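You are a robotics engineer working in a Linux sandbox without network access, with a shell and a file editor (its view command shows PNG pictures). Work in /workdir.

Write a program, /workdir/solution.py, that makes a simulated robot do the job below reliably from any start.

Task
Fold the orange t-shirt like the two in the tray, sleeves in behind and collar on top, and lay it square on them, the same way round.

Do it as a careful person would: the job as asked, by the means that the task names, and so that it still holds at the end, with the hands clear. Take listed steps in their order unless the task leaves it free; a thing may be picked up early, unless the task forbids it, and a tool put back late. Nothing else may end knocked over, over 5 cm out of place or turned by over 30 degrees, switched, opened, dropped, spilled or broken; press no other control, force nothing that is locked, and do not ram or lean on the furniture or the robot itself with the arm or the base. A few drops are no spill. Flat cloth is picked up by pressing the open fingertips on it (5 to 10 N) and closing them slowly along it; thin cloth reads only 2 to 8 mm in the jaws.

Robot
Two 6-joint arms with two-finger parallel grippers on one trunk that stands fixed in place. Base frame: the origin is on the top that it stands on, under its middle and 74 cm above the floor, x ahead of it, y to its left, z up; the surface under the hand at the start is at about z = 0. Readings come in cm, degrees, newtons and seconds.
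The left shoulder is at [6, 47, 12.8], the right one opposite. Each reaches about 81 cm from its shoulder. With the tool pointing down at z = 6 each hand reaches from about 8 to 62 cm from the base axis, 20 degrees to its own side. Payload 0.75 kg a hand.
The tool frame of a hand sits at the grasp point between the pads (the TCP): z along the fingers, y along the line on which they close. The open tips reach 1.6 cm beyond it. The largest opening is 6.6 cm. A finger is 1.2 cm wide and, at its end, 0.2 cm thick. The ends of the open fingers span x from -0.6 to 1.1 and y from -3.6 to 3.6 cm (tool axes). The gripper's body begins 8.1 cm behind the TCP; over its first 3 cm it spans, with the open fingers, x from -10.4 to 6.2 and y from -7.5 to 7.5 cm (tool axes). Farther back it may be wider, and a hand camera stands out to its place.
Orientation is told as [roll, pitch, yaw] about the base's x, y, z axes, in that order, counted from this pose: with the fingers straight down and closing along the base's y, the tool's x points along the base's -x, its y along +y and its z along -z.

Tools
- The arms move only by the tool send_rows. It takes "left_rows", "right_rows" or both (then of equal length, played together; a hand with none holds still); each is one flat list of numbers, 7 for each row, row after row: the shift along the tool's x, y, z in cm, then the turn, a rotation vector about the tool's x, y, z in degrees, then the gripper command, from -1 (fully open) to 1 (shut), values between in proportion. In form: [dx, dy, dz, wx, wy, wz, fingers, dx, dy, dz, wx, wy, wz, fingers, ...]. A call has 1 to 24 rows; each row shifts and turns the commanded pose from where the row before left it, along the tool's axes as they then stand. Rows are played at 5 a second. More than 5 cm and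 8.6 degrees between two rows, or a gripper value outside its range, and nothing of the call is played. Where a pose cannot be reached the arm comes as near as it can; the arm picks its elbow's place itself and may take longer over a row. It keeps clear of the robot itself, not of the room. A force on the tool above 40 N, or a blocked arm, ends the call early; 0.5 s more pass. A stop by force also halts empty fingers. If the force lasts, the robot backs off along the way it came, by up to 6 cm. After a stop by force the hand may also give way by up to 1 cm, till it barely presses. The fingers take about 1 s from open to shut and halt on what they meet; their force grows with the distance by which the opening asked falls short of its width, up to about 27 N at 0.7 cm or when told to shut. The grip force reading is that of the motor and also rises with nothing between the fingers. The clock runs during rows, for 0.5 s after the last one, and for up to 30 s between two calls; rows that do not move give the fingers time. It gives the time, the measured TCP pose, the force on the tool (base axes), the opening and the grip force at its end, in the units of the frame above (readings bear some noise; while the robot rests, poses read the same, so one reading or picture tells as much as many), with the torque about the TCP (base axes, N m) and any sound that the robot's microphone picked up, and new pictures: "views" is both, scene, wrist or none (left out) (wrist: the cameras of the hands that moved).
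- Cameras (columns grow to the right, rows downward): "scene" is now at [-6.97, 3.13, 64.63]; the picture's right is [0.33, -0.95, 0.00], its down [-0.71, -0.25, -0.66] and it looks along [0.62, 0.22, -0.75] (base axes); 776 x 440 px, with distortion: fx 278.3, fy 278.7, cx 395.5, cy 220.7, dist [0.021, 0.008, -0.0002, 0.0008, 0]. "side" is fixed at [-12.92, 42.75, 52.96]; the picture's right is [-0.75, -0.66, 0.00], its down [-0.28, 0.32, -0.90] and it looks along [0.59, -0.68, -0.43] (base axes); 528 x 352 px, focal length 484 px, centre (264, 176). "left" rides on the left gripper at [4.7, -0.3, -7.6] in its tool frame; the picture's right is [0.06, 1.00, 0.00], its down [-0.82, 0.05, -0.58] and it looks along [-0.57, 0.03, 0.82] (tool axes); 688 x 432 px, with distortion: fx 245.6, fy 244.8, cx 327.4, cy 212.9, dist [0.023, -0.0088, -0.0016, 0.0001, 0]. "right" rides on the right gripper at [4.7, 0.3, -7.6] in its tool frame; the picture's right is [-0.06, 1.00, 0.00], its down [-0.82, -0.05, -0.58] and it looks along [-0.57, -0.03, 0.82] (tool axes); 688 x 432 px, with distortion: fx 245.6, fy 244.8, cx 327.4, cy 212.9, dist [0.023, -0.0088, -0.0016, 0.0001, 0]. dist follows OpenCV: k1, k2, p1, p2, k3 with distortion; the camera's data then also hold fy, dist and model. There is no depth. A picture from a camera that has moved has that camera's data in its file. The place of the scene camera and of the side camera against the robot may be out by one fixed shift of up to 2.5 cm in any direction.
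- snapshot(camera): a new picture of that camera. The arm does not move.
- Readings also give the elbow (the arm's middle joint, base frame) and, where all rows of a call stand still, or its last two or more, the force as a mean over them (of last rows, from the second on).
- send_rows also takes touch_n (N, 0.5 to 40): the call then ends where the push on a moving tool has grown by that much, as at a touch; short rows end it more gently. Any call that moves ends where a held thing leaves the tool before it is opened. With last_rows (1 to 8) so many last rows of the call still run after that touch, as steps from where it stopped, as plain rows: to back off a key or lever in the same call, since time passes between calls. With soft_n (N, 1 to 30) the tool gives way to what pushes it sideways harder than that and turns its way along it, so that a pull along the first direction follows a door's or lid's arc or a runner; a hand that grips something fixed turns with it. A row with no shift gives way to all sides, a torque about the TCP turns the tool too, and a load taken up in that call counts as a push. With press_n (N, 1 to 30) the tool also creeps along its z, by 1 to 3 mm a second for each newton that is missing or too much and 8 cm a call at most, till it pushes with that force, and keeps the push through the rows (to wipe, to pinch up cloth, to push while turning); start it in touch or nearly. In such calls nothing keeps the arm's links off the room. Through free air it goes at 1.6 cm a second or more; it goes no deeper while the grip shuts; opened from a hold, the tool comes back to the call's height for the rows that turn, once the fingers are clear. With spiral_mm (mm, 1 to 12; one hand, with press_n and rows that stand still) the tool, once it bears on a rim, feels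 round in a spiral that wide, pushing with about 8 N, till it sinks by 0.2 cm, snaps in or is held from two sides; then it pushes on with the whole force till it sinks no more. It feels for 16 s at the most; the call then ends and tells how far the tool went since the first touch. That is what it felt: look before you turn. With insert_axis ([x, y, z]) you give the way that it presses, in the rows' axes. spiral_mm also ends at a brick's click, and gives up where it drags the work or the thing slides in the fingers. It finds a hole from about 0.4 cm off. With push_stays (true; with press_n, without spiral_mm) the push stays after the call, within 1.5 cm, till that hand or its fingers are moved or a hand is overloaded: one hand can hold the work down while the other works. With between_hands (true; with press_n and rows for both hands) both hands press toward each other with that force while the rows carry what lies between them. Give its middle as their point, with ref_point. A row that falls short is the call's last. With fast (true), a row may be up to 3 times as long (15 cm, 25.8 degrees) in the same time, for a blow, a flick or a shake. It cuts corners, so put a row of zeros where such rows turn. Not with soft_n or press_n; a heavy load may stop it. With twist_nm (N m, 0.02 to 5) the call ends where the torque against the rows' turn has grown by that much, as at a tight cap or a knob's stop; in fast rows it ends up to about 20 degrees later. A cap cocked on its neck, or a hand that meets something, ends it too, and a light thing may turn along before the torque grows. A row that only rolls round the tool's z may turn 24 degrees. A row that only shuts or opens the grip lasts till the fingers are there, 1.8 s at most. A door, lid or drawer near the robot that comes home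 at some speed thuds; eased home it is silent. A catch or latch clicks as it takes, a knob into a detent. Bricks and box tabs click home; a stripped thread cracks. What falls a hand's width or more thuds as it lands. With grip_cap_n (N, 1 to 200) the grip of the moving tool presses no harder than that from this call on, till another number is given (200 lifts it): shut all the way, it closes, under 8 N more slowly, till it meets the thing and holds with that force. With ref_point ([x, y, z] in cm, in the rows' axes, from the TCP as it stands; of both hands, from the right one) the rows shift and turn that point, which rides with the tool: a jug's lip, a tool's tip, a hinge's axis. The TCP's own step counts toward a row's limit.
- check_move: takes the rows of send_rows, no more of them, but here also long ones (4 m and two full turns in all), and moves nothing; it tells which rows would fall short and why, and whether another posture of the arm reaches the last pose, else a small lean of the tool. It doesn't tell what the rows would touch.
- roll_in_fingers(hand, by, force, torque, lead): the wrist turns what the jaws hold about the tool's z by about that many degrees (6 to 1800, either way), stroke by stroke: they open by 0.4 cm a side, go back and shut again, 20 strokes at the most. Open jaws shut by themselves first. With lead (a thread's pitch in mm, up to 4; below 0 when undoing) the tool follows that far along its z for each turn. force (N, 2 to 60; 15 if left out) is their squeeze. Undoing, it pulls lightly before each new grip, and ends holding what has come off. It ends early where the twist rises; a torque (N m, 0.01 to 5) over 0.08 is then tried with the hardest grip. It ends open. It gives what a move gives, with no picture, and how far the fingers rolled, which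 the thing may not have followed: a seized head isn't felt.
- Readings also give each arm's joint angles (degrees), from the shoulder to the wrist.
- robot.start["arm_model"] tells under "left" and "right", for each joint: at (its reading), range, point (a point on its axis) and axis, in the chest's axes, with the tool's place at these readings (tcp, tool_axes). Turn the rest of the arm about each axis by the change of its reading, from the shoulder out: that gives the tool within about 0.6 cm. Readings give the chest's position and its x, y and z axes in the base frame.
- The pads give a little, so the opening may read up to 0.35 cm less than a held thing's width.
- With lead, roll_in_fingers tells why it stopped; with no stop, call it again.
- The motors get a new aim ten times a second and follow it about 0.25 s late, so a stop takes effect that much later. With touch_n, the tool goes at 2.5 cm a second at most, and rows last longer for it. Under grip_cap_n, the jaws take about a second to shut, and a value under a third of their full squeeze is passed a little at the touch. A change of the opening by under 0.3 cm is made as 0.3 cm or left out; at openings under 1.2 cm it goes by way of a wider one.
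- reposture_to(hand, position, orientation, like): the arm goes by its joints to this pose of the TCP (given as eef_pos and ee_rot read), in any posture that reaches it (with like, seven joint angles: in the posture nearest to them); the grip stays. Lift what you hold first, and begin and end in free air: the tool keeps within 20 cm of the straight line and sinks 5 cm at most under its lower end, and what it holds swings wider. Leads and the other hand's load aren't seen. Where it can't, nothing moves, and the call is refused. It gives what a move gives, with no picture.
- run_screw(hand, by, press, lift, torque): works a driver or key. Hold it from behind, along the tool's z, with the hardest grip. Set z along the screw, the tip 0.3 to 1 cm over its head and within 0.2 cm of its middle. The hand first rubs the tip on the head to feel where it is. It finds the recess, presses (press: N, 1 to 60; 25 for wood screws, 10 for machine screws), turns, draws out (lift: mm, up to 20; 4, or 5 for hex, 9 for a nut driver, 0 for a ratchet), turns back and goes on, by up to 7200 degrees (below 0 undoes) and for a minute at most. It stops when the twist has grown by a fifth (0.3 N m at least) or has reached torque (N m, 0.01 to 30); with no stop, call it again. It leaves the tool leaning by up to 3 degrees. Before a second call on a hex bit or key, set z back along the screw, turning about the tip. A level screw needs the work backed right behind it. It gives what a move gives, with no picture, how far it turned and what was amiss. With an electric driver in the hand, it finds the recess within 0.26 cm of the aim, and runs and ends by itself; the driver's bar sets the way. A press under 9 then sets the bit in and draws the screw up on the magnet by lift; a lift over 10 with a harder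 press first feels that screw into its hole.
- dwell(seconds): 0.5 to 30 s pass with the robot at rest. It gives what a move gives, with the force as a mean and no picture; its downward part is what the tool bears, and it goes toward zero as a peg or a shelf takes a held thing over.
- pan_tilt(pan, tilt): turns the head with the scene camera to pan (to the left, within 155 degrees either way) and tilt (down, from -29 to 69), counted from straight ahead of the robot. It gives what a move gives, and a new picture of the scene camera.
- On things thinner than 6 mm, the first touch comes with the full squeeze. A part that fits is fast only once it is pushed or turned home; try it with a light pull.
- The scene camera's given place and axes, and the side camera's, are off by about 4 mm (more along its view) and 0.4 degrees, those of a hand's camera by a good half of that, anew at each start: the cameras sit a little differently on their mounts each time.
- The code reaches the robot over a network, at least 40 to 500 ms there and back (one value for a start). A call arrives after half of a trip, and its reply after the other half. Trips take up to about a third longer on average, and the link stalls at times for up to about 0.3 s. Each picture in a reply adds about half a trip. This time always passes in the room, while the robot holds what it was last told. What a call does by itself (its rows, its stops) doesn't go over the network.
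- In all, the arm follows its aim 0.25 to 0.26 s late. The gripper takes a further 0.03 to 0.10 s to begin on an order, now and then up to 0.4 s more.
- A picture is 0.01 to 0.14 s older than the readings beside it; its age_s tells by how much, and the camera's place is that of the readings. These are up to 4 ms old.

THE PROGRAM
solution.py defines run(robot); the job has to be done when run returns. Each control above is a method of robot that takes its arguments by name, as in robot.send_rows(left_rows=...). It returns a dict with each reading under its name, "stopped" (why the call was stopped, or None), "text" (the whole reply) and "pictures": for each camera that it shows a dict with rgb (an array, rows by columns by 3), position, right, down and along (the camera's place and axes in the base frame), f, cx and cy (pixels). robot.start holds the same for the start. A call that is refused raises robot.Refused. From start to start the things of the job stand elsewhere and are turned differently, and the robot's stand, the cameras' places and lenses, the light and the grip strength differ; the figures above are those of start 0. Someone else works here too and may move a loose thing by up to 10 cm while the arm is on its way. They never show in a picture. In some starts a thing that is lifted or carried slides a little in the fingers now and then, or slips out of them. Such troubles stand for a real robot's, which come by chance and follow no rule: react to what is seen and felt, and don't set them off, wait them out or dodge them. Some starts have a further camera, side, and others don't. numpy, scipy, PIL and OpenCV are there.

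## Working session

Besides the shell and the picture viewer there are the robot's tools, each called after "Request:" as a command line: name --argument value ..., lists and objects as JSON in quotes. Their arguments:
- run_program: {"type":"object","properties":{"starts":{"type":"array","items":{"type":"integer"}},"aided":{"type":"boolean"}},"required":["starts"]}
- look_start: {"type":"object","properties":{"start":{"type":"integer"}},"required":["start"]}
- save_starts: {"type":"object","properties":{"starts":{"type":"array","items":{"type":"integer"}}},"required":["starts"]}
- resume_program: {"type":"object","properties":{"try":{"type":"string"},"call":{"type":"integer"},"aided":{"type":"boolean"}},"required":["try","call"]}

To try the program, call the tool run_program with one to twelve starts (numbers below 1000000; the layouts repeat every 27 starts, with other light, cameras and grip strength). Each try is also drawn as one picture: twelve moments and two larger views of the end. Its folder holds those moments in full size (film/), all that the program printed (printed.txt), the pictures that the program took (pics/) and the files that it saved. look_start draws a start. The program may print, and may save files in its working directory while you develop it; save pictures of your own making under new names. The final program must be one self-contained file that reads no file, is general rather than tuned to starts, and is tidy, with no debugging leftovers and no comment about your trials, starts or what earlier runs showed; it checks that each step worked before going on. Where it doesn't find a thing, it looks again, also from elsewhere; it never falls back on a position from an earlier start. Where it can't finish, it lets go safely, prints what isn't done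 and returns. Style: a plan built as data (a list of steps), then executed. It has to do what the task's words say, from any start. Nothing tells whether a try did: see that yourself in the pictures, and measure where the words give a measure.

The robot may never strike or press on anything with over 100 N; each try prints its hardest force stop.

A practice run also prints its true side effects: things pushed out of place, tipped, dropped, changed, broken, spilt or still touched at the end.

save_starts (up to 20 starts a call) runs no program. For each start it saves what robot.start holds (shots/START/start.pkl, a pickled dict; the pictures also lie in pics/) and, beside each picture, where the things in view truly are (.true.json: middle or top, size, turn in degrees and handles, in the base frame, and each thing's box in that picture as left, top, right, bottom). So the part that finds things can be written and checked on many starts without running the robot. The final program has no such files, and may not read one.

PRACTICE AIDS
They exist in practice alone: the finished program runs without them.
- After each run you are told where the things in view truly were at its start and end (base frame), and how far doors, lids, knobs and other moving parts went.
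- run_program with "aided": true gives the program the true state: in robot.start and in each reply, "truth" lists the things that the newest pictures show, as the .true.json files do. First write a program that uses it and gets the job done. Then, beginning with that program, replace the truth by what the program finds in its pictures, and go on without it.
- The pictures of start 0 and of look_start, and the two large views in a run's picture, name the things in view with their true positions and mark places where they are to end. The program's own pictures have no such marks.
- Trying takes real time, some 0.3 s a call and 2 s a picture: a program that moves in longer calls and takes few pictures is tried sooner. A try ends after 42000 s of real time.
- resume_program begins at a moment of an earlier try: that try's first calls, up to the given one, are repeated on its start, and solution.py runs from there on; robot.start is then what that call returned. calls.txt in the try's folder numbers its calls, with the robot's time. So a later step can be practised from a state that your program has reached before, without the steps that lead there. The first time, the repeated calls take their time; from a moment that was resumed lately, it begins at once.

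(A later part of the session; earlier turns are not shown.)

View /workdir/tmp/m.png

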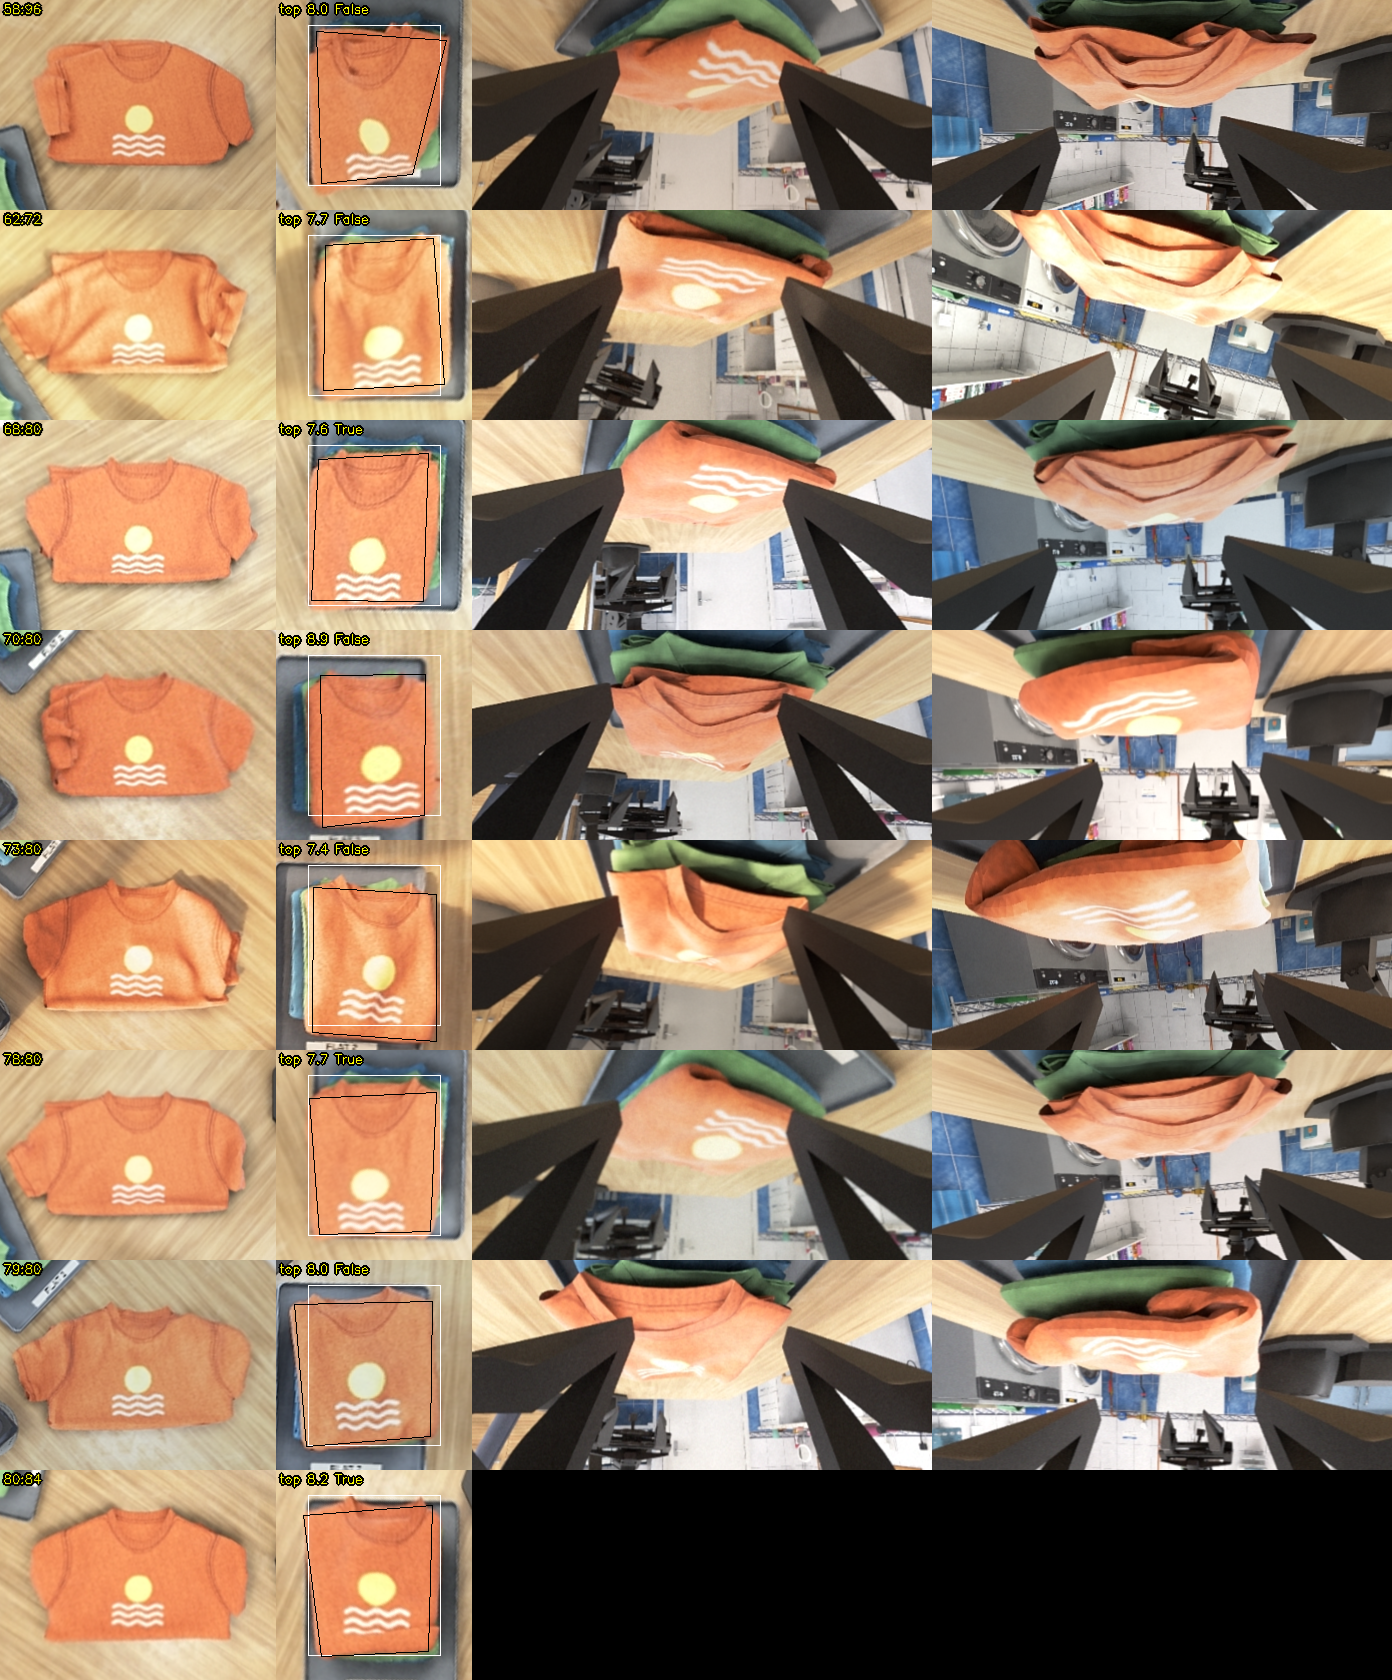

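```bash
cd /workdir && wc -l src/*.py && cat src/a_base.py src/b_view.py src/c_arms.py
```

```text
   91 src/a_base.py
  136 src/b_view.py
  216 src/c_arms.py
   87 src/d_scene.py
  183 src/e_cloth.py
  179 src/f_paths.py
  377 src/g_job.py
 1269 total
"""Fold the orange t-shirt and lay it on the folded shirts in the tray.

Lengths are in cm and angles in degrees, in the robot's base frame. A shirt's own
frame has its origin between the collar's peaks, v down toward the hem and u across.
"""
from collections import namedtuple
from itertools import combinations

import cv2
import numpy as np
from scipy import ndimage
from scipy.optimize import least_squares, minimize
from scipy.spatial.transform import Rotation


class Setback(Exception):
    """A step did not work out; the state has to be looked at anew."""


# ---------------------------------------------------------------- plane geometry

def way(angle):
    """The unit vector(s) with this heading."""
    return np.stack([np.cos(np.radians(angle)), np.sin(np.radians(angle))], -1)


def heading(vector):
    vector = np.asarray(vector)
    return np.degrees(np.arctan2(vector[..., 1], vector[..., 0]))


def wrap(angle, about=0):
    return (angle - about + 180) % 360 - 180 + about


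def norm(vector):
    return np.sqrt(dot(vector, vector))


def dot(a, b):
    return np.einsum("...i,...i", a, b)


def unit(vector):
    return vector / np.maximum(norm(vector), 1e-9)[..., None]


def at(frame, ahead, aside=0.0):
    """The point so far ahead and to the left in the frame(s) (x, y, heading)."""
    frame = np.asarray(frame, float)
    return (frame[..., :2] + np.asarray(ahead)[..., None] * way(frame[..., 2])
            + np.asarray(aside)[..., None] * way(frame[..., 2] + 90))


def placed(frame, points):
    """All of these local points, for each of the frames."""
    points = np.asarray(points, float)
    return at(np.asarray(frame, float)[..., None, :], points[:, 0], points[:, 1])


def local(frame, points):
    offset = np.asarray(points) - frame[..., :2]
    return np.stack([dot(offset, way(frame[..., 2])), dot(offset, way(frame[..., 2] + 90))], -1)


def grid(*axes):
    """Every combination of the values on these axes, one to a row."""
    return np.stack(np.meshgrid(*axes, indexing="ij"), -1).reshape(-1, len(axes)).astype(float)


def border(polygon, spacing, closed=True):
    """Points along a counter-clockwise polygon, and the outward normals there."""
    polygon = np.asarray(polygon, float)
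    points, normals = [], []
    for a, b in zip(polygon if closed else polygon[:-1], np.roll(polygon, -1, 0)):
        count = int(np.ceil(norm(b - a) / spacing))
        points += list(np.linspace(a, b, count, endpoint=False))
        normals += [way(heading(b - a) - 90)] * count
    return np.array(points), np.array(normals)


def covering(polygon, spacing):
    """Points all over a polygon that is nearly convex."""
    middle = np.mean(polygon, 0)
    return np.vstack([border(middle + share * (polygon - middle), spacing)[0] for share in (1, 0.65, 0.25)])


def box(back, front, half_width):
    return [(back, -half_width), (front, -half_width), (front, half_width), (back, half_width)]


# ---------------------------------------------------------------- pictures

CELL = 0.25
MAP_ORIGIN = np.array([-25.0, -72.0])
MAP = np.stack(np.meshgrid(np.arange(400), np.arange(576), indexing="ij"), -1) * CELL + MAP_ORIGIN


def project(picture, points, error):
    """Where points show in a picture whose camera is off its given place by this error (shift, turn)."""
    rays = np.asarray(points, float) - picture["position"] - error[:3]
    rays = rays @ Rotation.from_rotvec(error[3:], degrees=True).as_matrix()
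    depth = np.maximum(rays @ np.asarray(picture["along"]), 1e-3)
    x, y = rays @ np.asarray(picture["right"]) / depth, rays @ np.asarray(picture["down"]) / depth
    k1, k2, p1, p2, k3 = picture.get("dist", np.zeros(5))
    r2 = x * x + y * y
    radial = 1 + r2 * (k1 + r2 * (k2 + r2 * k3))
    column = x * radial + 2 * p1 * x * y + p2 * (r2 + 2 * x * x)
    row = y * radial + p1 * (r2 + 2 * y * y) + 2 * p2 * x * y
    return np.stack([picture["cx"] + picture["f"] * column,
                     picture["cy"] + picture.get("fy", picture["f"]) * row], -1)


def from_above(picture, error, height):
    """The picture redrawn on the map, true to scale for what lies at this height."""
    pixels = project(picture, np.dstack([MAP, np.full(MAP.shape[:2], height)]), error).astype(np.float32)
    return cv2.remap(np.asarray(picture["rgb"], np.float32), pixels[..., 0], pixels[..., 1], cv2.INTER_LINEAR)


def sample(field, points):
    cells = np.moveaxis((np.asarray(points) - MAP_ORIGIN) / CELL, -1, 0)
    values = ndimage.map_coordinates(np.asarray(field, np.float32), cells.reshape(2, -1), order=1)
    return values.reshape(cells.shape[1:])


def blur(field, sigma):
    return cv2.GaussianBlur(np.asarray(field, np.float32), (0, 0), sigma / CELL)


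def morph(mask, operation, radius):
    size = 2 * int(round(radius / CELL)) + 1
    disc = cv2.getStructuringElement(cv2.MORPH_ELLIPSE, (size, size))
    return cv2.morphologyEx(mask.astype(np.uint8), operation, disc) > 0


def depth_in(mask):
    """How far each cell lies inside the mask; below zero outside of it."""
    inside, outside = (cv2.distanceTransform(m.astype(np.uint8), cv2.DIST_L2, 5) for m in (mask, ~mask))
    return (np.minimum(inside, 999) - np.minimum(outside, 999)) * CELL


def area(mask):
    return mask.sum() * CELL ** 2


def largest(mask, within=True):
    """The connected part of the mask that has most cells within the other mask."""
    labels, count = ndimage.label(mask)
    sizes = np.bincount(labels[mask & within], minlength=count + 1)
    return mask & (labels == sizes.argmax())


def hull(mask):
    filled = np.zeros(mask.shape, np.uint8)
    if mask.any():
        cv2.fillConvexPoly(filled, cv2.convexHull(cv2.findNonZero(mask.astype(np.uint8))), 1)
    return filled > 0


def channels(image):
    return np.moveaxis(blur(image, 0.2), -1, 0)


def warm_mask(image):
    red, green, blue = channels(image)
    return (red > 45) & (red - blue > 0.13 * red) & (green > 0.85 * blue) & (green < 1.04 * red)


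def green_mask(image):
    """What is greener than the wooden top is anywhere, whatever the colour of the light."""
    red, green, blue = channels(image)
    wood = warm_mask(image) & (norm(MAP - (20, -8)) < 25)
    limit = np.percentile(np.r_[green[wood] / red[wood], 0.9], 98) + 0.05
    return morph((green > limit * red) & (green > 0.54 * (red + blue)) & (green > np.maximum(1.03 * blue, 50)),
                 cv2.MORPH_OPEN, 0.5)


class Palette:
    """Tells orange cloth from the wooden top in the light of this room.

    Strong light pales the cloth to the colour of the wood, but for a given level of
    green it stays the redder of the two, so the wood's red is learnt level by level.
    """

    def __init__(self, image):
        red, green, _ = channels(image)
        warm = warm_mask(image) & (norm(MAP - (15, 0)) < 55)
        vivid = np.median(green[warm] / red[warm]) - 0.2
        cloth = hull(largest(morph(warm & (green < vivid * red), cv2.MORPH_CLOSE, 2)))
        wood = warm & ~morph(cloth, cv2.MORPH_DILATE, 2.5)
        bins = (green[wood] // 4).astype(int)
        levels = np.flatnonzero(np.bincount(bins, minlength=1) > 60)
        levels = levels[levels > 22]
        self.greens = np.r_[0, levels * 4 + 2, 256]
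        self.reds = np.r_[0, [np.percentile(red[wood][bins == level], 45) for level in levels], 256]

    def orange_mask(self, image):
        red, green, blue = channels(image)
        wood_red = np.interp(green, self.greens, self.reds)
        excess, brightest = red - wood_red, min(np.percentile(red, 99.8) + 10, 255)
        redness = excess / np.maximum(np.minimum(0.54 * wood_red, 0.8 * (brightest - wood_red)), 6)
        tinted = warm_mask(image) & ((red > 1.25 * blue) | (excess > 7))
        orange = morph(tinted & (redness > 0.5), cv2.MORPH_OPEN, 0.3)
        sure = morph(orange & ((redness > 0.9) | (excess > 14)), cv2.MORPH_OPEN, 0.75)
        orange &= morph(sure, cv2.MORPH_DILATE, 1.5)
        return orange | morph(orange, cv2.MORPH_CLOSE, 5) & (red > 249)


def refine(score, guess):
    """The frame near the guess with the highest score, and that score."""
    simplex = guess + np.vstack([np.zeros(3), np.diag([0.5, 0.5, 3.0])])
    best = minimize(lambda frame: -score(frame), guess, method="Nelder-Mead",
                    options={"initial_simplex": simplex, "xatol": 0.03, "fatol": 1e-3})
    return best.x, -best.fun


def fit_outline(field, polygon, guesses):
    """The frame in which the polygon best borders a region of high values, and how well it does."""
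    points, normals = border(polygon, 0.8)

    def contrast(frames, distance=0.6):
        inner, outer = (sample(field, placed(frames, points + side * distance * normals)) for side in (-1, 1))
        return (inner - outer).mean(-1)

    return refine(contrast, guesses[np.argmax(contrast(guesses) + contrast(guesses, 1.2))])


# ---------------------------------------------------------------- arms
# A hand's key is (x, y, z, yaw, lean, tilt, give in yaw, in lean, in tilt): where its
# fingertips are, how it should stand, and how readily each angle yields to the arm's limits.
# The jaws close across the yaw; lean points the fingers along the yaw, tilt to its left.

HANDS = ("left", "right")
SHOULDERS = np.array([[6, 47, 12.8], [6, -47, 12.8]])
UPPER_ARM, FOREARM, WRIST_TO_TIP, TCP_TO_TIP, WIDEST = 30.6, 30.0, 21.6, 1.6, 6.6
HAND_BALLS = np.array([[0, 0, -2.5, 2.0], [0, 0, -6.5, 2.8], [0, 5.3, -10, 2.8], [0, -5.3, -10, 2.8],
                       [-8.7, 0, -13, 3.6], [2.5, 0, -11, 4.0], [0, 0, -16, 4.2], [0, 0, -21.6, 4.5]])
FREE, LOOSE, STEADY, CLOSE, LEVEL = (90, 35, 35), (25, 35, 35), (15, 25, 20), (8, 20, 12), (8, 20, 1.5)
PARKED = np.array([[26, 39, 33, -40, 0, 0, *FREE], [26, -39, 33, 40, 0, 0, *FREE]], float)


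def key(xy, z, yaw, lean=0, tilt=0, give=STEADY):
    xy = np.asarray(xy, float)
    return np.stack(np.broadcast_arrays(xy[..., 0], xy[..., 1], z, yaw, lean, tilt, *give), -1)


def alone(hand, hand_key):
    """Keys of both hands, the other one parked."""
    keys = np.stack([hand_key, hand_key], -2)
    keys[..., 1 - hand, :] = PARKED[1 - hand]
    return keys


def at_work(keys):
    """Which hands are not parked."""
    return norm((keys - PARKED)[..., :3]) > 4


def abreast(frame, ahead, z, span, lean=10, tilt=0, give=STEADY):
    """Keys of both hands on either side of the frame's axis; tilt points the fingers ahead."""
    yaw = np.asarray(frame)[..., 2]
    return np.stack([key(at(frame, ahead, side * np.asarray(span) / 2), z, yaw - side * 90, lean, side * tilt, give)
                     for side in (1, -1)], -2)


def tool_axes(angles):
    cy, cl, ct = np.moveaxis(np.cos(np.radians(angles)), -1, 0)
    sy, sl, st = np.moveaxis(np.sin(np.radians(angles)), -1, 0)
    columns = ((-cl, sl * st, -sl * ct), (0 * cl, ct, st), (sl, cl * st, -cl * ct))
    return [np.stack([cy * a - sy * b, sy * a + cy * b, c], -1) for a, b, c in columns]


def strain(tips, angles):
    """By how much each hand oversteps each of its limits (about cm; below zero where it does not)."""
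    x, y, z = tool_axes(angles)
    wrist = tips - WRIST_TO_TIP * z - SHOULDERS
    stretch, radius, bearing = norm(wrist), norm(wrist[..., :2]), heading(wrist)
    cosine = (UPPER_ARM ** 2 + stretch ** 2 - FOREARM ** 2) / (2 * UPPER_ARM * stretch)
    rise = np.arctan2(wrist[..., 2], radius) + np.arccos(np.clip(cosine, -1, 0.97))
    elbow = UPPER_ARM * np.concatenate([np.cos(rise)[..., None] * way(bearing), np.sin(rise)[..., None]], -1)
    forearm = unit(wrist - elbow)
    bend = np.degrees(np.arccos(np.clip(dot(forearm, z), -1, 1)))
    roll = wrap(np.degrees(np.arctan2(-dot(forearm, y), -dot(forearm, x))), angles[..., 0] - bearing)
    hinge = dot(np.cross(forearm, z)[..., :2], way(bearing + 90))

    balls = tips[..., None, :] + HAND_BALLS[:, :3] @ np.stack([x, y, z], -2)
    arm = (wrist + SHOULDERS)[..., None, :] - np.array([[7.0], [14.0]]) * forearm[..., None, :]
    balls, radii = np.concatenate([balls, arm], -2), np.r_[HAND_BALLS[:, 3], 4.5, 4.5]
    post = np.interp(balls[..., 2], (12, 22, 54, 62), (6.8, 4, 4, 8))
    left, right = balls[..., 0, :, :], balls[..., 1, :, :]
    apart = dot(left, left)[..., :, None] + dot(right, right)[..., None, :] - 2 * left @ np.swapaxes(right, -1, -2)
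    meeting = (radii[:, None] + radii - np.sqrt(np.abs(apart))).max((-1, -2))
    return np.stack([stretch - 58, 15 - radius, (13 - np.degrees(rise)) / 3,
                     (bend - 119) / 3, (16 - bend) / 3, -20 * (hinge + 0.2), (np.abs(roll) - 162) / 3,
                     (radii + post - norm(balls[..., :2])).max(-1),
                     (radii + np.minimum(tips[..., 2:], 6) - balls[..., 2])[..., 2:].max(-1),
                     np.stack([meeting, meeting], -1)], -1)


def postures(keys, rounds=9, guess=None):
    """The feasible angles nearest to those of the keys, their cost, and the strain that is left."""
    tips, wanted, give = keys[..., :3], keys[..., 3:6], keys[..., 6:]

    def residuals(angles):
        both = np.concatenate([(angles - wanted) / give, 4 * np.maximum(strain(tips, angles), 0)], -1)
        return both.reshape(*both.shape[:-2], -1)

    angles = np.array(wanted if guess is None else guess)
    now = residuals(angles)
    trust = np.full(now.shape[:-1], 25.0)
    for _ in range(rounds):
        slopes = np.stack([(residuals(angles + nudge) - now) * 20 for nudge in np.eye(6).reshape(6, 2, 3) / 20], -2)
        step = -np.linalg.solve(slopes @ np.swapaxes(slopes, -1, -2), slopes @ now[..., None])[..., 0]
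        length = np.minimum(norm(step), trust)
        trial = angles + (unit(step) * length[..., None]).reshape(angles.shape)
        then = residuals(trial)
        better = dot(then, then) < dot(now, now)
        angles[better], now[better] = trial[better], then[better]
        trust = np.where(better, np.minimum(1.5 * trust, 25), 0.35 * length)
    return angles, dot(now, now), strain(tips, angles).max((-1, -2))


def effort(*path, between=1):
    """How awkward each of several paths is for the arms; infinite where it cannot be followed."""
    path = np.broadcast_arrays(*path)
    shares = np.arange(between + 1) / (between + 1)
    keys = [a + (b - a) * share for a, b in zip(path, path[1:]) for share in shares] + [path[-1]]
    keys = np.stack(keys)
    angles, cost, left_over = postures(keys)
    midway = strain((keys[1:] + keys[:-1])[..., :3] / 2, (angles[1:] + angles[:-1]) / 2).max((0, -1, -2), initial=0)
    return np.where((left_over.max(0) < 0.7) & (midway < 2), cost.sum(0) / (between + 1), np.inf)


def cheapest(options, bias, cost, batch=120):
    """The least bias + cost and the option that has it, trying those of low bias first."""
    order = np.argsort(bias)
    least, best = np.inf, options[order[0]]
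    for start in range(0, min(len(order), 8 * batch), batch):
        some = order[start:start + batch]
        if bias[some[0]] > least or (np.isfinite(least) and start >= 2 * batch):
            break
        total = bias[some] + cost(options[some])
        if total.min() < least:
            least, best = total.min(), options[some[total.argmin()]]
    return least, best


class Arms:
    """Moves both hands along keys and keeps track of what they were last told."""

    def __init__(self, robot):
        self.robot = robot
        self.reading = robot.start
        self.opening = self.read("gripper_width")
        self.keys = PARKED.copy()
        self.angles = self.keys[:, 3:6].copy()
        self.adopt_reading()

    def read(self, name):
        return np.array([self.reading[f"{hand}_{name}"] for hand in HANDS], float)

    def rotations(self):
        return Rotation.from_euler("xyz", self.read("ee_rot"), degrees=True).as_matrix() * (-1, 1, -1)

    def tips(self):
        return self.read("eef_pos") + TCP_TO_TIP * self.rotations()[..., 2]

    def holding(self):
        return (self.opening == 0) & (self.read("gripper_width") > 0.11)

    def adopt_reading(self):
        yaw, tilt, lean = Rotation.from_matrix(self.rotations() * (-1, 1, -1)).as_euler("ZXY", degrees=True).T
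        self.angles = np.stack([wrap(yaw, self.angles[:, 0]), -lean, tilt], -1)
        self.keys = np.hstack([self.tips(), self.angles, [STEADY, STEADY]])
        self.trim = np.zeros((2, 3))

    def lag(self):
        """What has to be added to the keys for the soft arms to arrive at them."""
        return np.clip(self.trim + self.keys[:, :3] - self.tips(), -2.5, 2.5)

    def move(self, *path, opening=None, trim=0.0, pace=4.6, pause=0, view=False):
        """Follows the keys, at so many cm a row, with the jaws set to the opening."""
        if opening is not None:
            self.opening = np.broadcast_to(opening, 2).astype(float)
        trim = np.broadcast_to(trim, (2, 3))
        poses = [np.hstack([self.keys[:, :3] + self.trim, self.angles])]
        for goal in path or [self.keys]:
            poses += self.leg(poses[-1], goal, trim, pace)
            self.keys, self.trim, self.angles = goal.copy(), trim.copy(), poses[-1][:, 3:]
        places, rotations = self.tool_poses(np.array(poses + poses[-1:] * pause))
        shifts = np.einsum("nhij,nhi->nhj", rotations[:-1], np.diff(places, axis=0))
        grips = np.broadcast_to(1 - 2 * self.opening / WIDEST, shifts.shape[:2]).clip(-1, 1)
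        rows = np.dstack([shifts, self.turns(rotations), grips])
        parts, strained = np.array_split(rows, -(-len(rows) // 24)), False
        for part in parts:
            orders = {f"{hand}_rows": part[:, i].ravel().tolist() for i, hand in enumerate(HANDS)}
            if view and part is parts[-1]:
                orders["views"] = "scene"
            self.reading = self.robot.send_rows(**orders)
            if self.reading["stopped"]:
                self.adopt_reading()
                raise Setback(self.reading["stopped"])
            strained |= "short by" in self.reading["text"]
        if strained:
            miss = norm(self.tips() - self.keys[:, :3]).max()
            self.adopt_reading()
            if miss > 3.5:
                raise Setback("a hand fell short of its place")

    def leg(self, pose, goal, trim, pace):
        """Poses from this one to the goal, each within one row's limits of the one before."""
        change = goal - self.keys
        if not change[:, 3:].any() and norm(change[:, :3]).max() < 1.5:
            fine = np.array([pose, np.hstack([goal[:, :3] + trim, pose[:, 3:]])])
        else:
            ends, costs, _ = postures(np.array([goal, goal]), 16, guess=[pose[:, 3:], goal[:, 3:6]])
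            end = ends[np.argmin(costs + (0, 3))]
            count = int(max(norm(change[:, :3]).max() / 3, np.abs(end - pose[:, 3:]).max() / 8)) + 2
            keys = np.linspace(self.keys, goal, count)
            keys[..., 3:6] = np.linspace(pose[:, 3:], end, count)
            angles = postures(keys, rounds=14)[0]
            angles[0] = pose[:, 3:]
            angles[1:-1] = (angles[:-2] + 2 * angles[1:-1] + angles[2:]) / 4
            fine = np.dstack([keys[..., :3] + np.linspace(self.trim, trim, count), angles])
        fine = ndimage.zoom(fine, (6 - 5 / len(fine), 1, 1), order=1, mode="nearest")
        places, rotations = self.tool_poses(fine)
        rows = np.maximum(norm(np.diff(places, axis=0)) / pace, norm(self.turns(rotations)) / 8.2).max(-1)
        done = np.r_[0, np.cumsum(rows + 1e-6)]
        marks = np.linspace(0, done[-1], int(np.ceil(done[-1])) + 1)[1:]
        values = [np.interp(marks, done, value) for value in fine.reshape(len(fine), -1).T]
        return list(np.transpose(values).reshape(-1, 2, 6))

    @staticmethod
    def tool_poses(poses):
        rotations = np.stack(tool_axes(poses[..., 3:]), -1)
        return poses[..., :3] - TCP_TO_TIP * rotations[..., 2], rotations

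    @staticmethod
    def turns(rotations):
        steps = np.swapaxes(rotations[:-1], -1, -2) @ rotations[1:]
        return Rotation.from_matrix(steps.reshape(-1, 3, 3)).as_rotvec(degrees=True).reshape(-1, 2, 3)
```

```bash
cd /workdir && cat src/d_scene.py src/e_cloth.py
```

```text
# ---------------------------------------------------------------- camera, table and tray
# The frames of the pile and of the tray lie in their middles and head from the collar's end to the fold's.

PILE_LENGTH, PILE_WIDTH, PILE_TOP = 22.9, 18.9, 4.6
PILE_OUTLINE = [(-11.4, 5.4), (-10.3, 2), (-10.3, -2), (-11.4, -5.4), (-9.3, -9.3), (0, -9.3), (11.3, -8.4),
                (11.3, 8.4), (0, 9.3), (-9.3, 9.3)]
FOOT_OUTLINE = [(-2.7, 41.4), (1.7, 37.0), (10.2, 37.0), (16.5, 43.3), (16.5, 52)]
TRAY_OUTLINE = box(-15, 15, 11.75)


def find_camera_error(picture):
    """How far the head camera is off its given place, from where it sees the arms' feet."""
    light = from_above(picture, np.zeros(6), 0).max(-1)
    dark = blur(np.clip(2 - 2.8 * light / np.median(light[norm(MAP - (20, 0)) < 35]), 0, 1), 0.2)
    points, normals = border(FOOT_OUTLINE, 0.5, closed=False)
    shifts = grid(*[np.arange(-6, 6, 0.15)] * 2)
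    places, pixels = [], []
    for mirror in ((1, 1), (1, -1)):
        inner, outer = (sample(dark, shifts[:, None] + (points + side * normals) * mirror) for side in (-0.4, 0.4))
        contrast = (inner - outer).mean(-1)
        if contrast.max() < 0.35:
            return None
        places.append(np.r_[points.mean(0) * mirror, 0])
        pixels.append(project(picture, places[-1] + np.r_[shifts[contrast.argmax()], 0], np.zeros(6)))
    return least_squares(lambda error: np.r_[(project(picture, places, error) - pixels).ravel() / 0.4,
                                             error[:3] / 1.5, error[3:] / 0.3], np.zeros(6)).x


def find_pile(picture, error, known=None):
    """The green shirt's frame; its outline and the seams of its collar tell which way round it lies."""
    image = from_above(picture, error, PILE_TOP - 0.5)
    green = ndimage.binary_fill_holes(largest(green_mask(image)))
    if area(green) < 0.75 * PILE_LENGTH * PILE_WIDTH:
        return None
    field, nudges = blur(green, 0.3), (-0.5, 0, 0.5)
    frame = fit_outline(field, PILE_OUTLINE, np.r_[MAP[green].mean(0), 0] + grid(nudges, nudges, range(0, 360, 3)))[0]
    shade = np.log(image[..., 0] + 10)
    seams = np.maximum(blur(shade, 0.9) - blur(shade, 0.3), 0)
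    ends = frame + grid([0], [0], (0, 180))
    collars = sample(seams, placed(ends, grid(np.arange(-8.5, -3, 0.5), np.arange(-5, 5.1, 0.5)))).mean(-1)
    frame = ends[np.argmax(collars if known is None else way(ends[:, 2]) @ way(known[2]))]
    frame[2] = wrap(frame[2])
    frame, quality = fit_outline(field, PILE_OUTLINE, frame + grid(nudges, nudges, (-3, 0, 3)))
    return frame if quality > 0.55 else None


def find_tray(picture, error, guess, slack):
    """The tray's frame, within the slack (cm) of the guess: a grey rectangle on the wood."""
    red, _, blue = channels(from_above(picture, error, 1.2))
    grey = np.clip(1.3 - (red - blue) / (0.18 * red + 1), 0, 1) * np.clip((235 - blue) / 60, 0, 1)
    steps = np.arange(-slack, slack + 0.1, 0.8)
    frame, quality = fit_outline(blur(grey, 0.25), TRAY_OUTLINE, guess + grid(steps, steps, 4 * steps))
    return frame if quality > 0.25 else None


def find_table(picture, error, tray):
    """The table's top: the rectangle about the robot at whose edges the wood's colour ends."""
    red, _, blue = channels(from_above(picture, error, 0))
    wooden = blur((red - blue) / (red + 20), 0.4)
    seen = morph((red > 90) & (off_box(tray, MAP, 15, 11.75) > 1), cv2.MORPH_ERODE, 0.5)
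    wooden = np.clip(wooden / np.median(wooden[seen & (norm(MAP) < 30)]), 0, 1)
    turns, distances, along = np.arange(90), np.arange(10, 85, 0.5), np.arange(-50, 51, 2)
    frames = grid([0], [0], range(360))[:, None, None]
    points = at(frames, distances[:, None], along)
    values, valid = sample(wooden, points), sample(seen, points) > 0.9
    valid = valid[:, :-4] & valid[:, 4:]
    steps = ((values[:, :-4] - values[:, 4:]) * valid).sum(-1) / (valid.sum(-1) + 10)
    turn = turns[(steps.max(-1) ** 2).reshape(4, 90).sum(0).argmax()]
    top = np.ones(seen.shape, bool)
    for direction in range(turn, 360, 90):
        if steps[direction].max() > 0.12:
            top &= MAP @ way(direction) < distances[2:][steps[direction].argmax()]
    return top


def off_box(frames, points, half_length, half_width):
    """How far the points lie outside of a rectangle about the frame's origin."""
    beyond = np.abs(local(frames, points)) - (half_length, half_width)
    return norm(np.maximum(beyond, 0)) + np.minimum(beyond.max(-1), 0)


def off_robot(points):
    """How far points on the table are from the camera's post and the arms' feet."""
    feet = [norm(points - shoulder[:2] + (1, 0)) - 11 for shoulder in SHOULDERS]
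    return np.minimum.reduce([norm(points) - 5.5] + feet)


# ---------------------------------------------------------------- the shirt

SHIRT_LENGTH, HEM_WIDTH = 43.0, 32.0
SUN_V, SUN_RADIUS, WAVES_V = 13.4, 2.5, 18.1
FOLD_V = 21.9
DEBUG = []


def find_print(image, mask):
    """The shirt's frame according to the sun and waves on its chest, or None if they don't show whole."""
    red, green, blue = channels(image)
    pale = (2 * green + blue) / (3 * red + 1)
    ring = way(np.arange(0, 360, 20))

    def rim(middles, width):
        inner, outer = (sample(pale, middles[:, None] + (SUN_RADIUS + side * width) * ring) for side in (-1, 1))
        return inner - outer

    middles = MAP[(depth_in(hull(mask)) > 0) & (depth_in(green > 0.86 * red) > 1.3)]
    roundness = np.percentile(rim(middles, 1.1), 15, axis=-1)
    if roundness.max(initial=0) < 0.13:
        return None
    middles = middles[norm(middles - middles[roundness.argmax()]) < 1.5]
    frames = np.r_[middles[rim(middles, 0.5).mean(-1).argmax()], 0] + grid([0], [0], range(0, 360, 4))
    spots = placed(frames, grid(np.arange(-1, 1.1, 0.25) + WAVES_V - SUN_V, np.arange(-3.5, 3.6, 0.5)))
    ripple = pale - blur(pale, 0.4)
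    strength = sample(blur(np.abs(ripple), 0.4), spots) / roundness.max()
    best = np.sqrt(strength).mean(-1).argmax()
    if np.percentile(strength[best], 20) < 0.03:
        return None
    along_x, along_y = (sample(slope, spots[best]) for slope in np.gradient(ripple))
    down = wrap(np.angle(np.sum((along_x + 1j * along_y) ** 2), deg=True), 2 * frames[best, 2]) / 2
    return np.r_[frames[best, :2] - SUN_V * way(down), down]


def near(points, others):
    return norm(points[:, None] - np.reshape(others, (-1, 2))).min(-1, initial=np.inf) < 7


class Cloth:
    """The orange shirt as it is seen from above."""

    def __init__(self, image, mask):
        self.frame = find_print(image, mask)
        if self.frame is not None:
            mask = mask | (off_box(np.r_[at(self.frame, 15.5), self.frame[2]], MAP, 4.5, 4.5) < 0.5)
        self.mask = largest(blur(ndimage.binary_fill_holes(mask), 0.35) > 0.5)
        self.cells = MAP[self.mask]
        self.middle = self.cells.mean(0)
        self.area = area(self.mask)
        self.edge = self.trace()

    def trace(self):
        """The outline, counter-clockwise, as a point every half centimetre."""
        loops = cv2.findContours(self.mask.astype(np.uint8), cv2.RETR_EXTERNAL, cv2.CHAIN_APPROX_NONE)[0]
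        loop = max(loops, key=len)[:, 0, ::-1] * CELL + MAP_ORIGIN
        loop = ndimage.gaussian_filter1d(loop, 1.5, axis=0, mode="wrap")
        run = np.r_[0, np.cumsum(norm(np.diff(loop, axis=0)))]
        return np.stack([np.interp(np.arange(0, run[-1], 0.5), run, values) for values in loop.T], -1)

    def corners(self):
        """Where along the outline it has corners, and the angles inside them."""
        before, after = (np.roll(self.edge, shift, 0) - self.edge for shift in (8, -8))
        angles = (heading(before) - heading(after)) % 360
        places = np.flatnonzero((angles == ndimage.minimum_filter1d(angles, 11, mode="wrap")) & (angles < 140))
        return places, angles[places]

    def inside(self, point, radius=3.8):
        """The middle of the cloth that lies within this radius of a point of its edge."""
        return self.cells[norm(self.cells - point) < radius].mean(0)

    def corner_pairs(self, held):
        """Pairs of corners to hang the shirt from, each with a penalty.

        Sharp corners far apart along one side serve best, and better than those that were last held.
        """
        places, angles = self.corners()
        points = self.edge[places]
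        stale = near(points, held)
        for pair in map(list, combinations(range(len(points)), 2)):
            gap = points[pair[1]] - points[pair[0]]
            share = np.mean(local(np.r_[points[pair[0]], heading(gap)], self.cells)[:, 1] > 0)
            penalty = (angles[pair].sum() / 20 + (0, 3, 30)[stale[pair].sum()] + 12 * min(share, 1 - share)
                       + max(28 - norm(gap * (0.8, 1)), 0))
            yield penalty, points[pair]

    def hem(self, held):
        """The two ends of the hem, a straight edge between two parallel sides; None if it doesn't lie open."""
        places = self.corners()[0]
        best, least = None, 5.5
        for first, last in grid(places, places).astype(int):
            stretch = np.roll(self.edge, -first, 0)[:(last - first) % len(self.edge) + 1]
            ends = stretch[[0, -1]]
            width, inward = norm(ends[1] - ends[0]), np.r_[ends.mean(0), heading(ends[1] - ends[0]) + 90]
            if not 23 < width < 35 or (self.frame is not None and local(self.frame, inward[:2])[0] < 31):
                continue
            bow = np.abs(local(inward, stretch)[:, 0] + 0.7).mean()
            starts = grid((4, 8, 12, 15), [0])
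            widths = np.r_[width, self.extent(inward, starts, 90) + self.extent(inward, starts, -90)]
            fault = (bow / 1.1) ** 2 + np.mean(((widths + 1 - HEM_WIDTH) / 2.8) ** 2)
            if self.frame is not None:
                fault /= 1.5
            elif self.area < 1200:
                fault += (1, 3, 7)[near(ends, held).sum()]
            if fault < least:
                best, least = ends, fault
        return best

    def extent(self, frame, starts, direction, convex=False):
        """How far the cloth goes on from each of these local points in a local direction."""
        steps = np.arange(0, 45, CELL)
        rays = placed(frame, starts)[:, None] + steps[:, None] * way(frame[2] + direction)
        return steps[(sample(hull(self.mask) if convex else self.mask, rays) < 0.5).argmax(-1)]

    def flat(self, tolerance):
        """The shirt's frame if it lies front up with its outline true within the tolerance, else None."""
        if self.frame is None:
            return None
        frame, levels = self.frame, np.arange(24, 35)
        for _ in range(3):
            left, right = (self.extent(frame, grid(levels, [0]), side) for side in (90, -90))
            slope, offset = np.polyfit(levels - SUN_V, (left - right) / 2, 1)
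            frame = self.turned(frame[2] - self.frame[2] + np.degrees(np.clip(slope, -0.3, 0.3)))
        sleeves = [self.extent(frame, grid([9, 12, 15], [0]), side).max() for side in (90, -90)]
        length = 20 + self.extent(frame, grid([20], [-11, 11]), 0).min()
        flaws = (HEM_WIDTH - 0.5 - (left + right).min(), (left + right).max() - HEM_WIDTH - 2, abs(offset) / 2,
                 (SHIRT_LENGTH - 1.5 - length) / 2, (20 - min(sleeves)) / 2, self.yoke_flaw(frame) / 2)
        DEBUG[:] = flaws
        return frame if max(flaws) < tolerance else None

    def halved(self):
        """The shirt's frame and length if it lies front up with its lower half behind, else None."""
        if self.frame is None:
            return None
        body = self.cells[np.abs(local(self.frame, self.cells)[:, 1]) < 12]
        turns = np.arange(-25, 25.1, 0.5)
        frame = self.turned(turns[np.ptp(body @ way(self.frame[2] + turns).T, axis=0).argmin()])
        top, length = np.percentile(local(frame, body)[:, 0], (0, 100))
        sides = [self.extent(frame, grid([8, 13, 18], [0]), side, convex=True).min() for side in (90, -90)]
        square = abs(length - FOLD_V - 0.7) < 1.7 and abs(top) < 3 and min(sides) > 11.5
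        return (frame, length) if square and self.yoke_flaw(frame) < 2 else None

    def overhang(self, pile):
        """How far the cloth passes the pile's left and right side, its fold and its collar, each at two places."""
        sides = [self.extent(pile, grid((-6, 8), [0]), side, convex=True) - (9.6, 9.2) for side in (90, -90)]
        ends = [self.extent(pile, grid([0], (5, -5)), end, convex=True) - edge for end, edge in ((0, 11.3), (180, 11.9))]
        return np.array(sides + ends)

    def covers(self, pile, tolerance):
        """Whether the shirt lies folded square on the pile, collar up and the same way round."""
        return (self.frame is not None and abs(wrap(self.frame[2] - pile[2])) < 20
                and abs(local(pile, at(self.frame, SUN_V))[1]) < tolerance + 1
                and np.abs(self.overhang(pile)).max() < tolerance)

    def yoke_flaw(self, frame):
        """By how much the collar and the shoulders fall short of their outline."""
        across = np.arange(-10, 10.1)
        top = np.interp(np.abs(across), (0, 5.6, 14.8), (1.2, 0.5, 4))
        return (10 - self.extent(frame, grid([10], across), 180) - top).max() - 1

    def turned(self, angle):
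        """The print's frame, turned about the print."""
        frame = np.r_[at(self.frame, SUN_V), self.frame[2] + angle]
        return np.r_[at(frame, -SUN_V), frame[2]]


def find_cloth(picture, error, palette, table):
    image = from_above(picture, error, 0.7)
    mask = largest(ndimage.binary_fill_holes(palette.orange_mask(image)), table)
    return Cloth(image, mask) if area(mask & table) > 80 else None


def find_packet(picture, error, palette, tray):
    """The shirt where it lies on the pile; all that looks warm in front of the tray belongs to it."""
    height, camera = PILE_TOP + 1.7, np.asarray(picture["position"])
    image = from_above(picture, error, height)
    behind = camera[:2] + (MAP - camera[:2]) * camera[2] / (camera[2] - height)
    in_front = off_box(tray, behind, 15, 11.75) < -1
    mask = palette.orange_mask(image) | morph(warm_mask(image) & ~green_mask(image) & in_front, cv2.MORPH_OPEN, 0.5)
    mask = largest(ndimage.binary_fill_holes(mask), in_front)
    return Cloth(image, mask) if area(mask) > 80 else None
```

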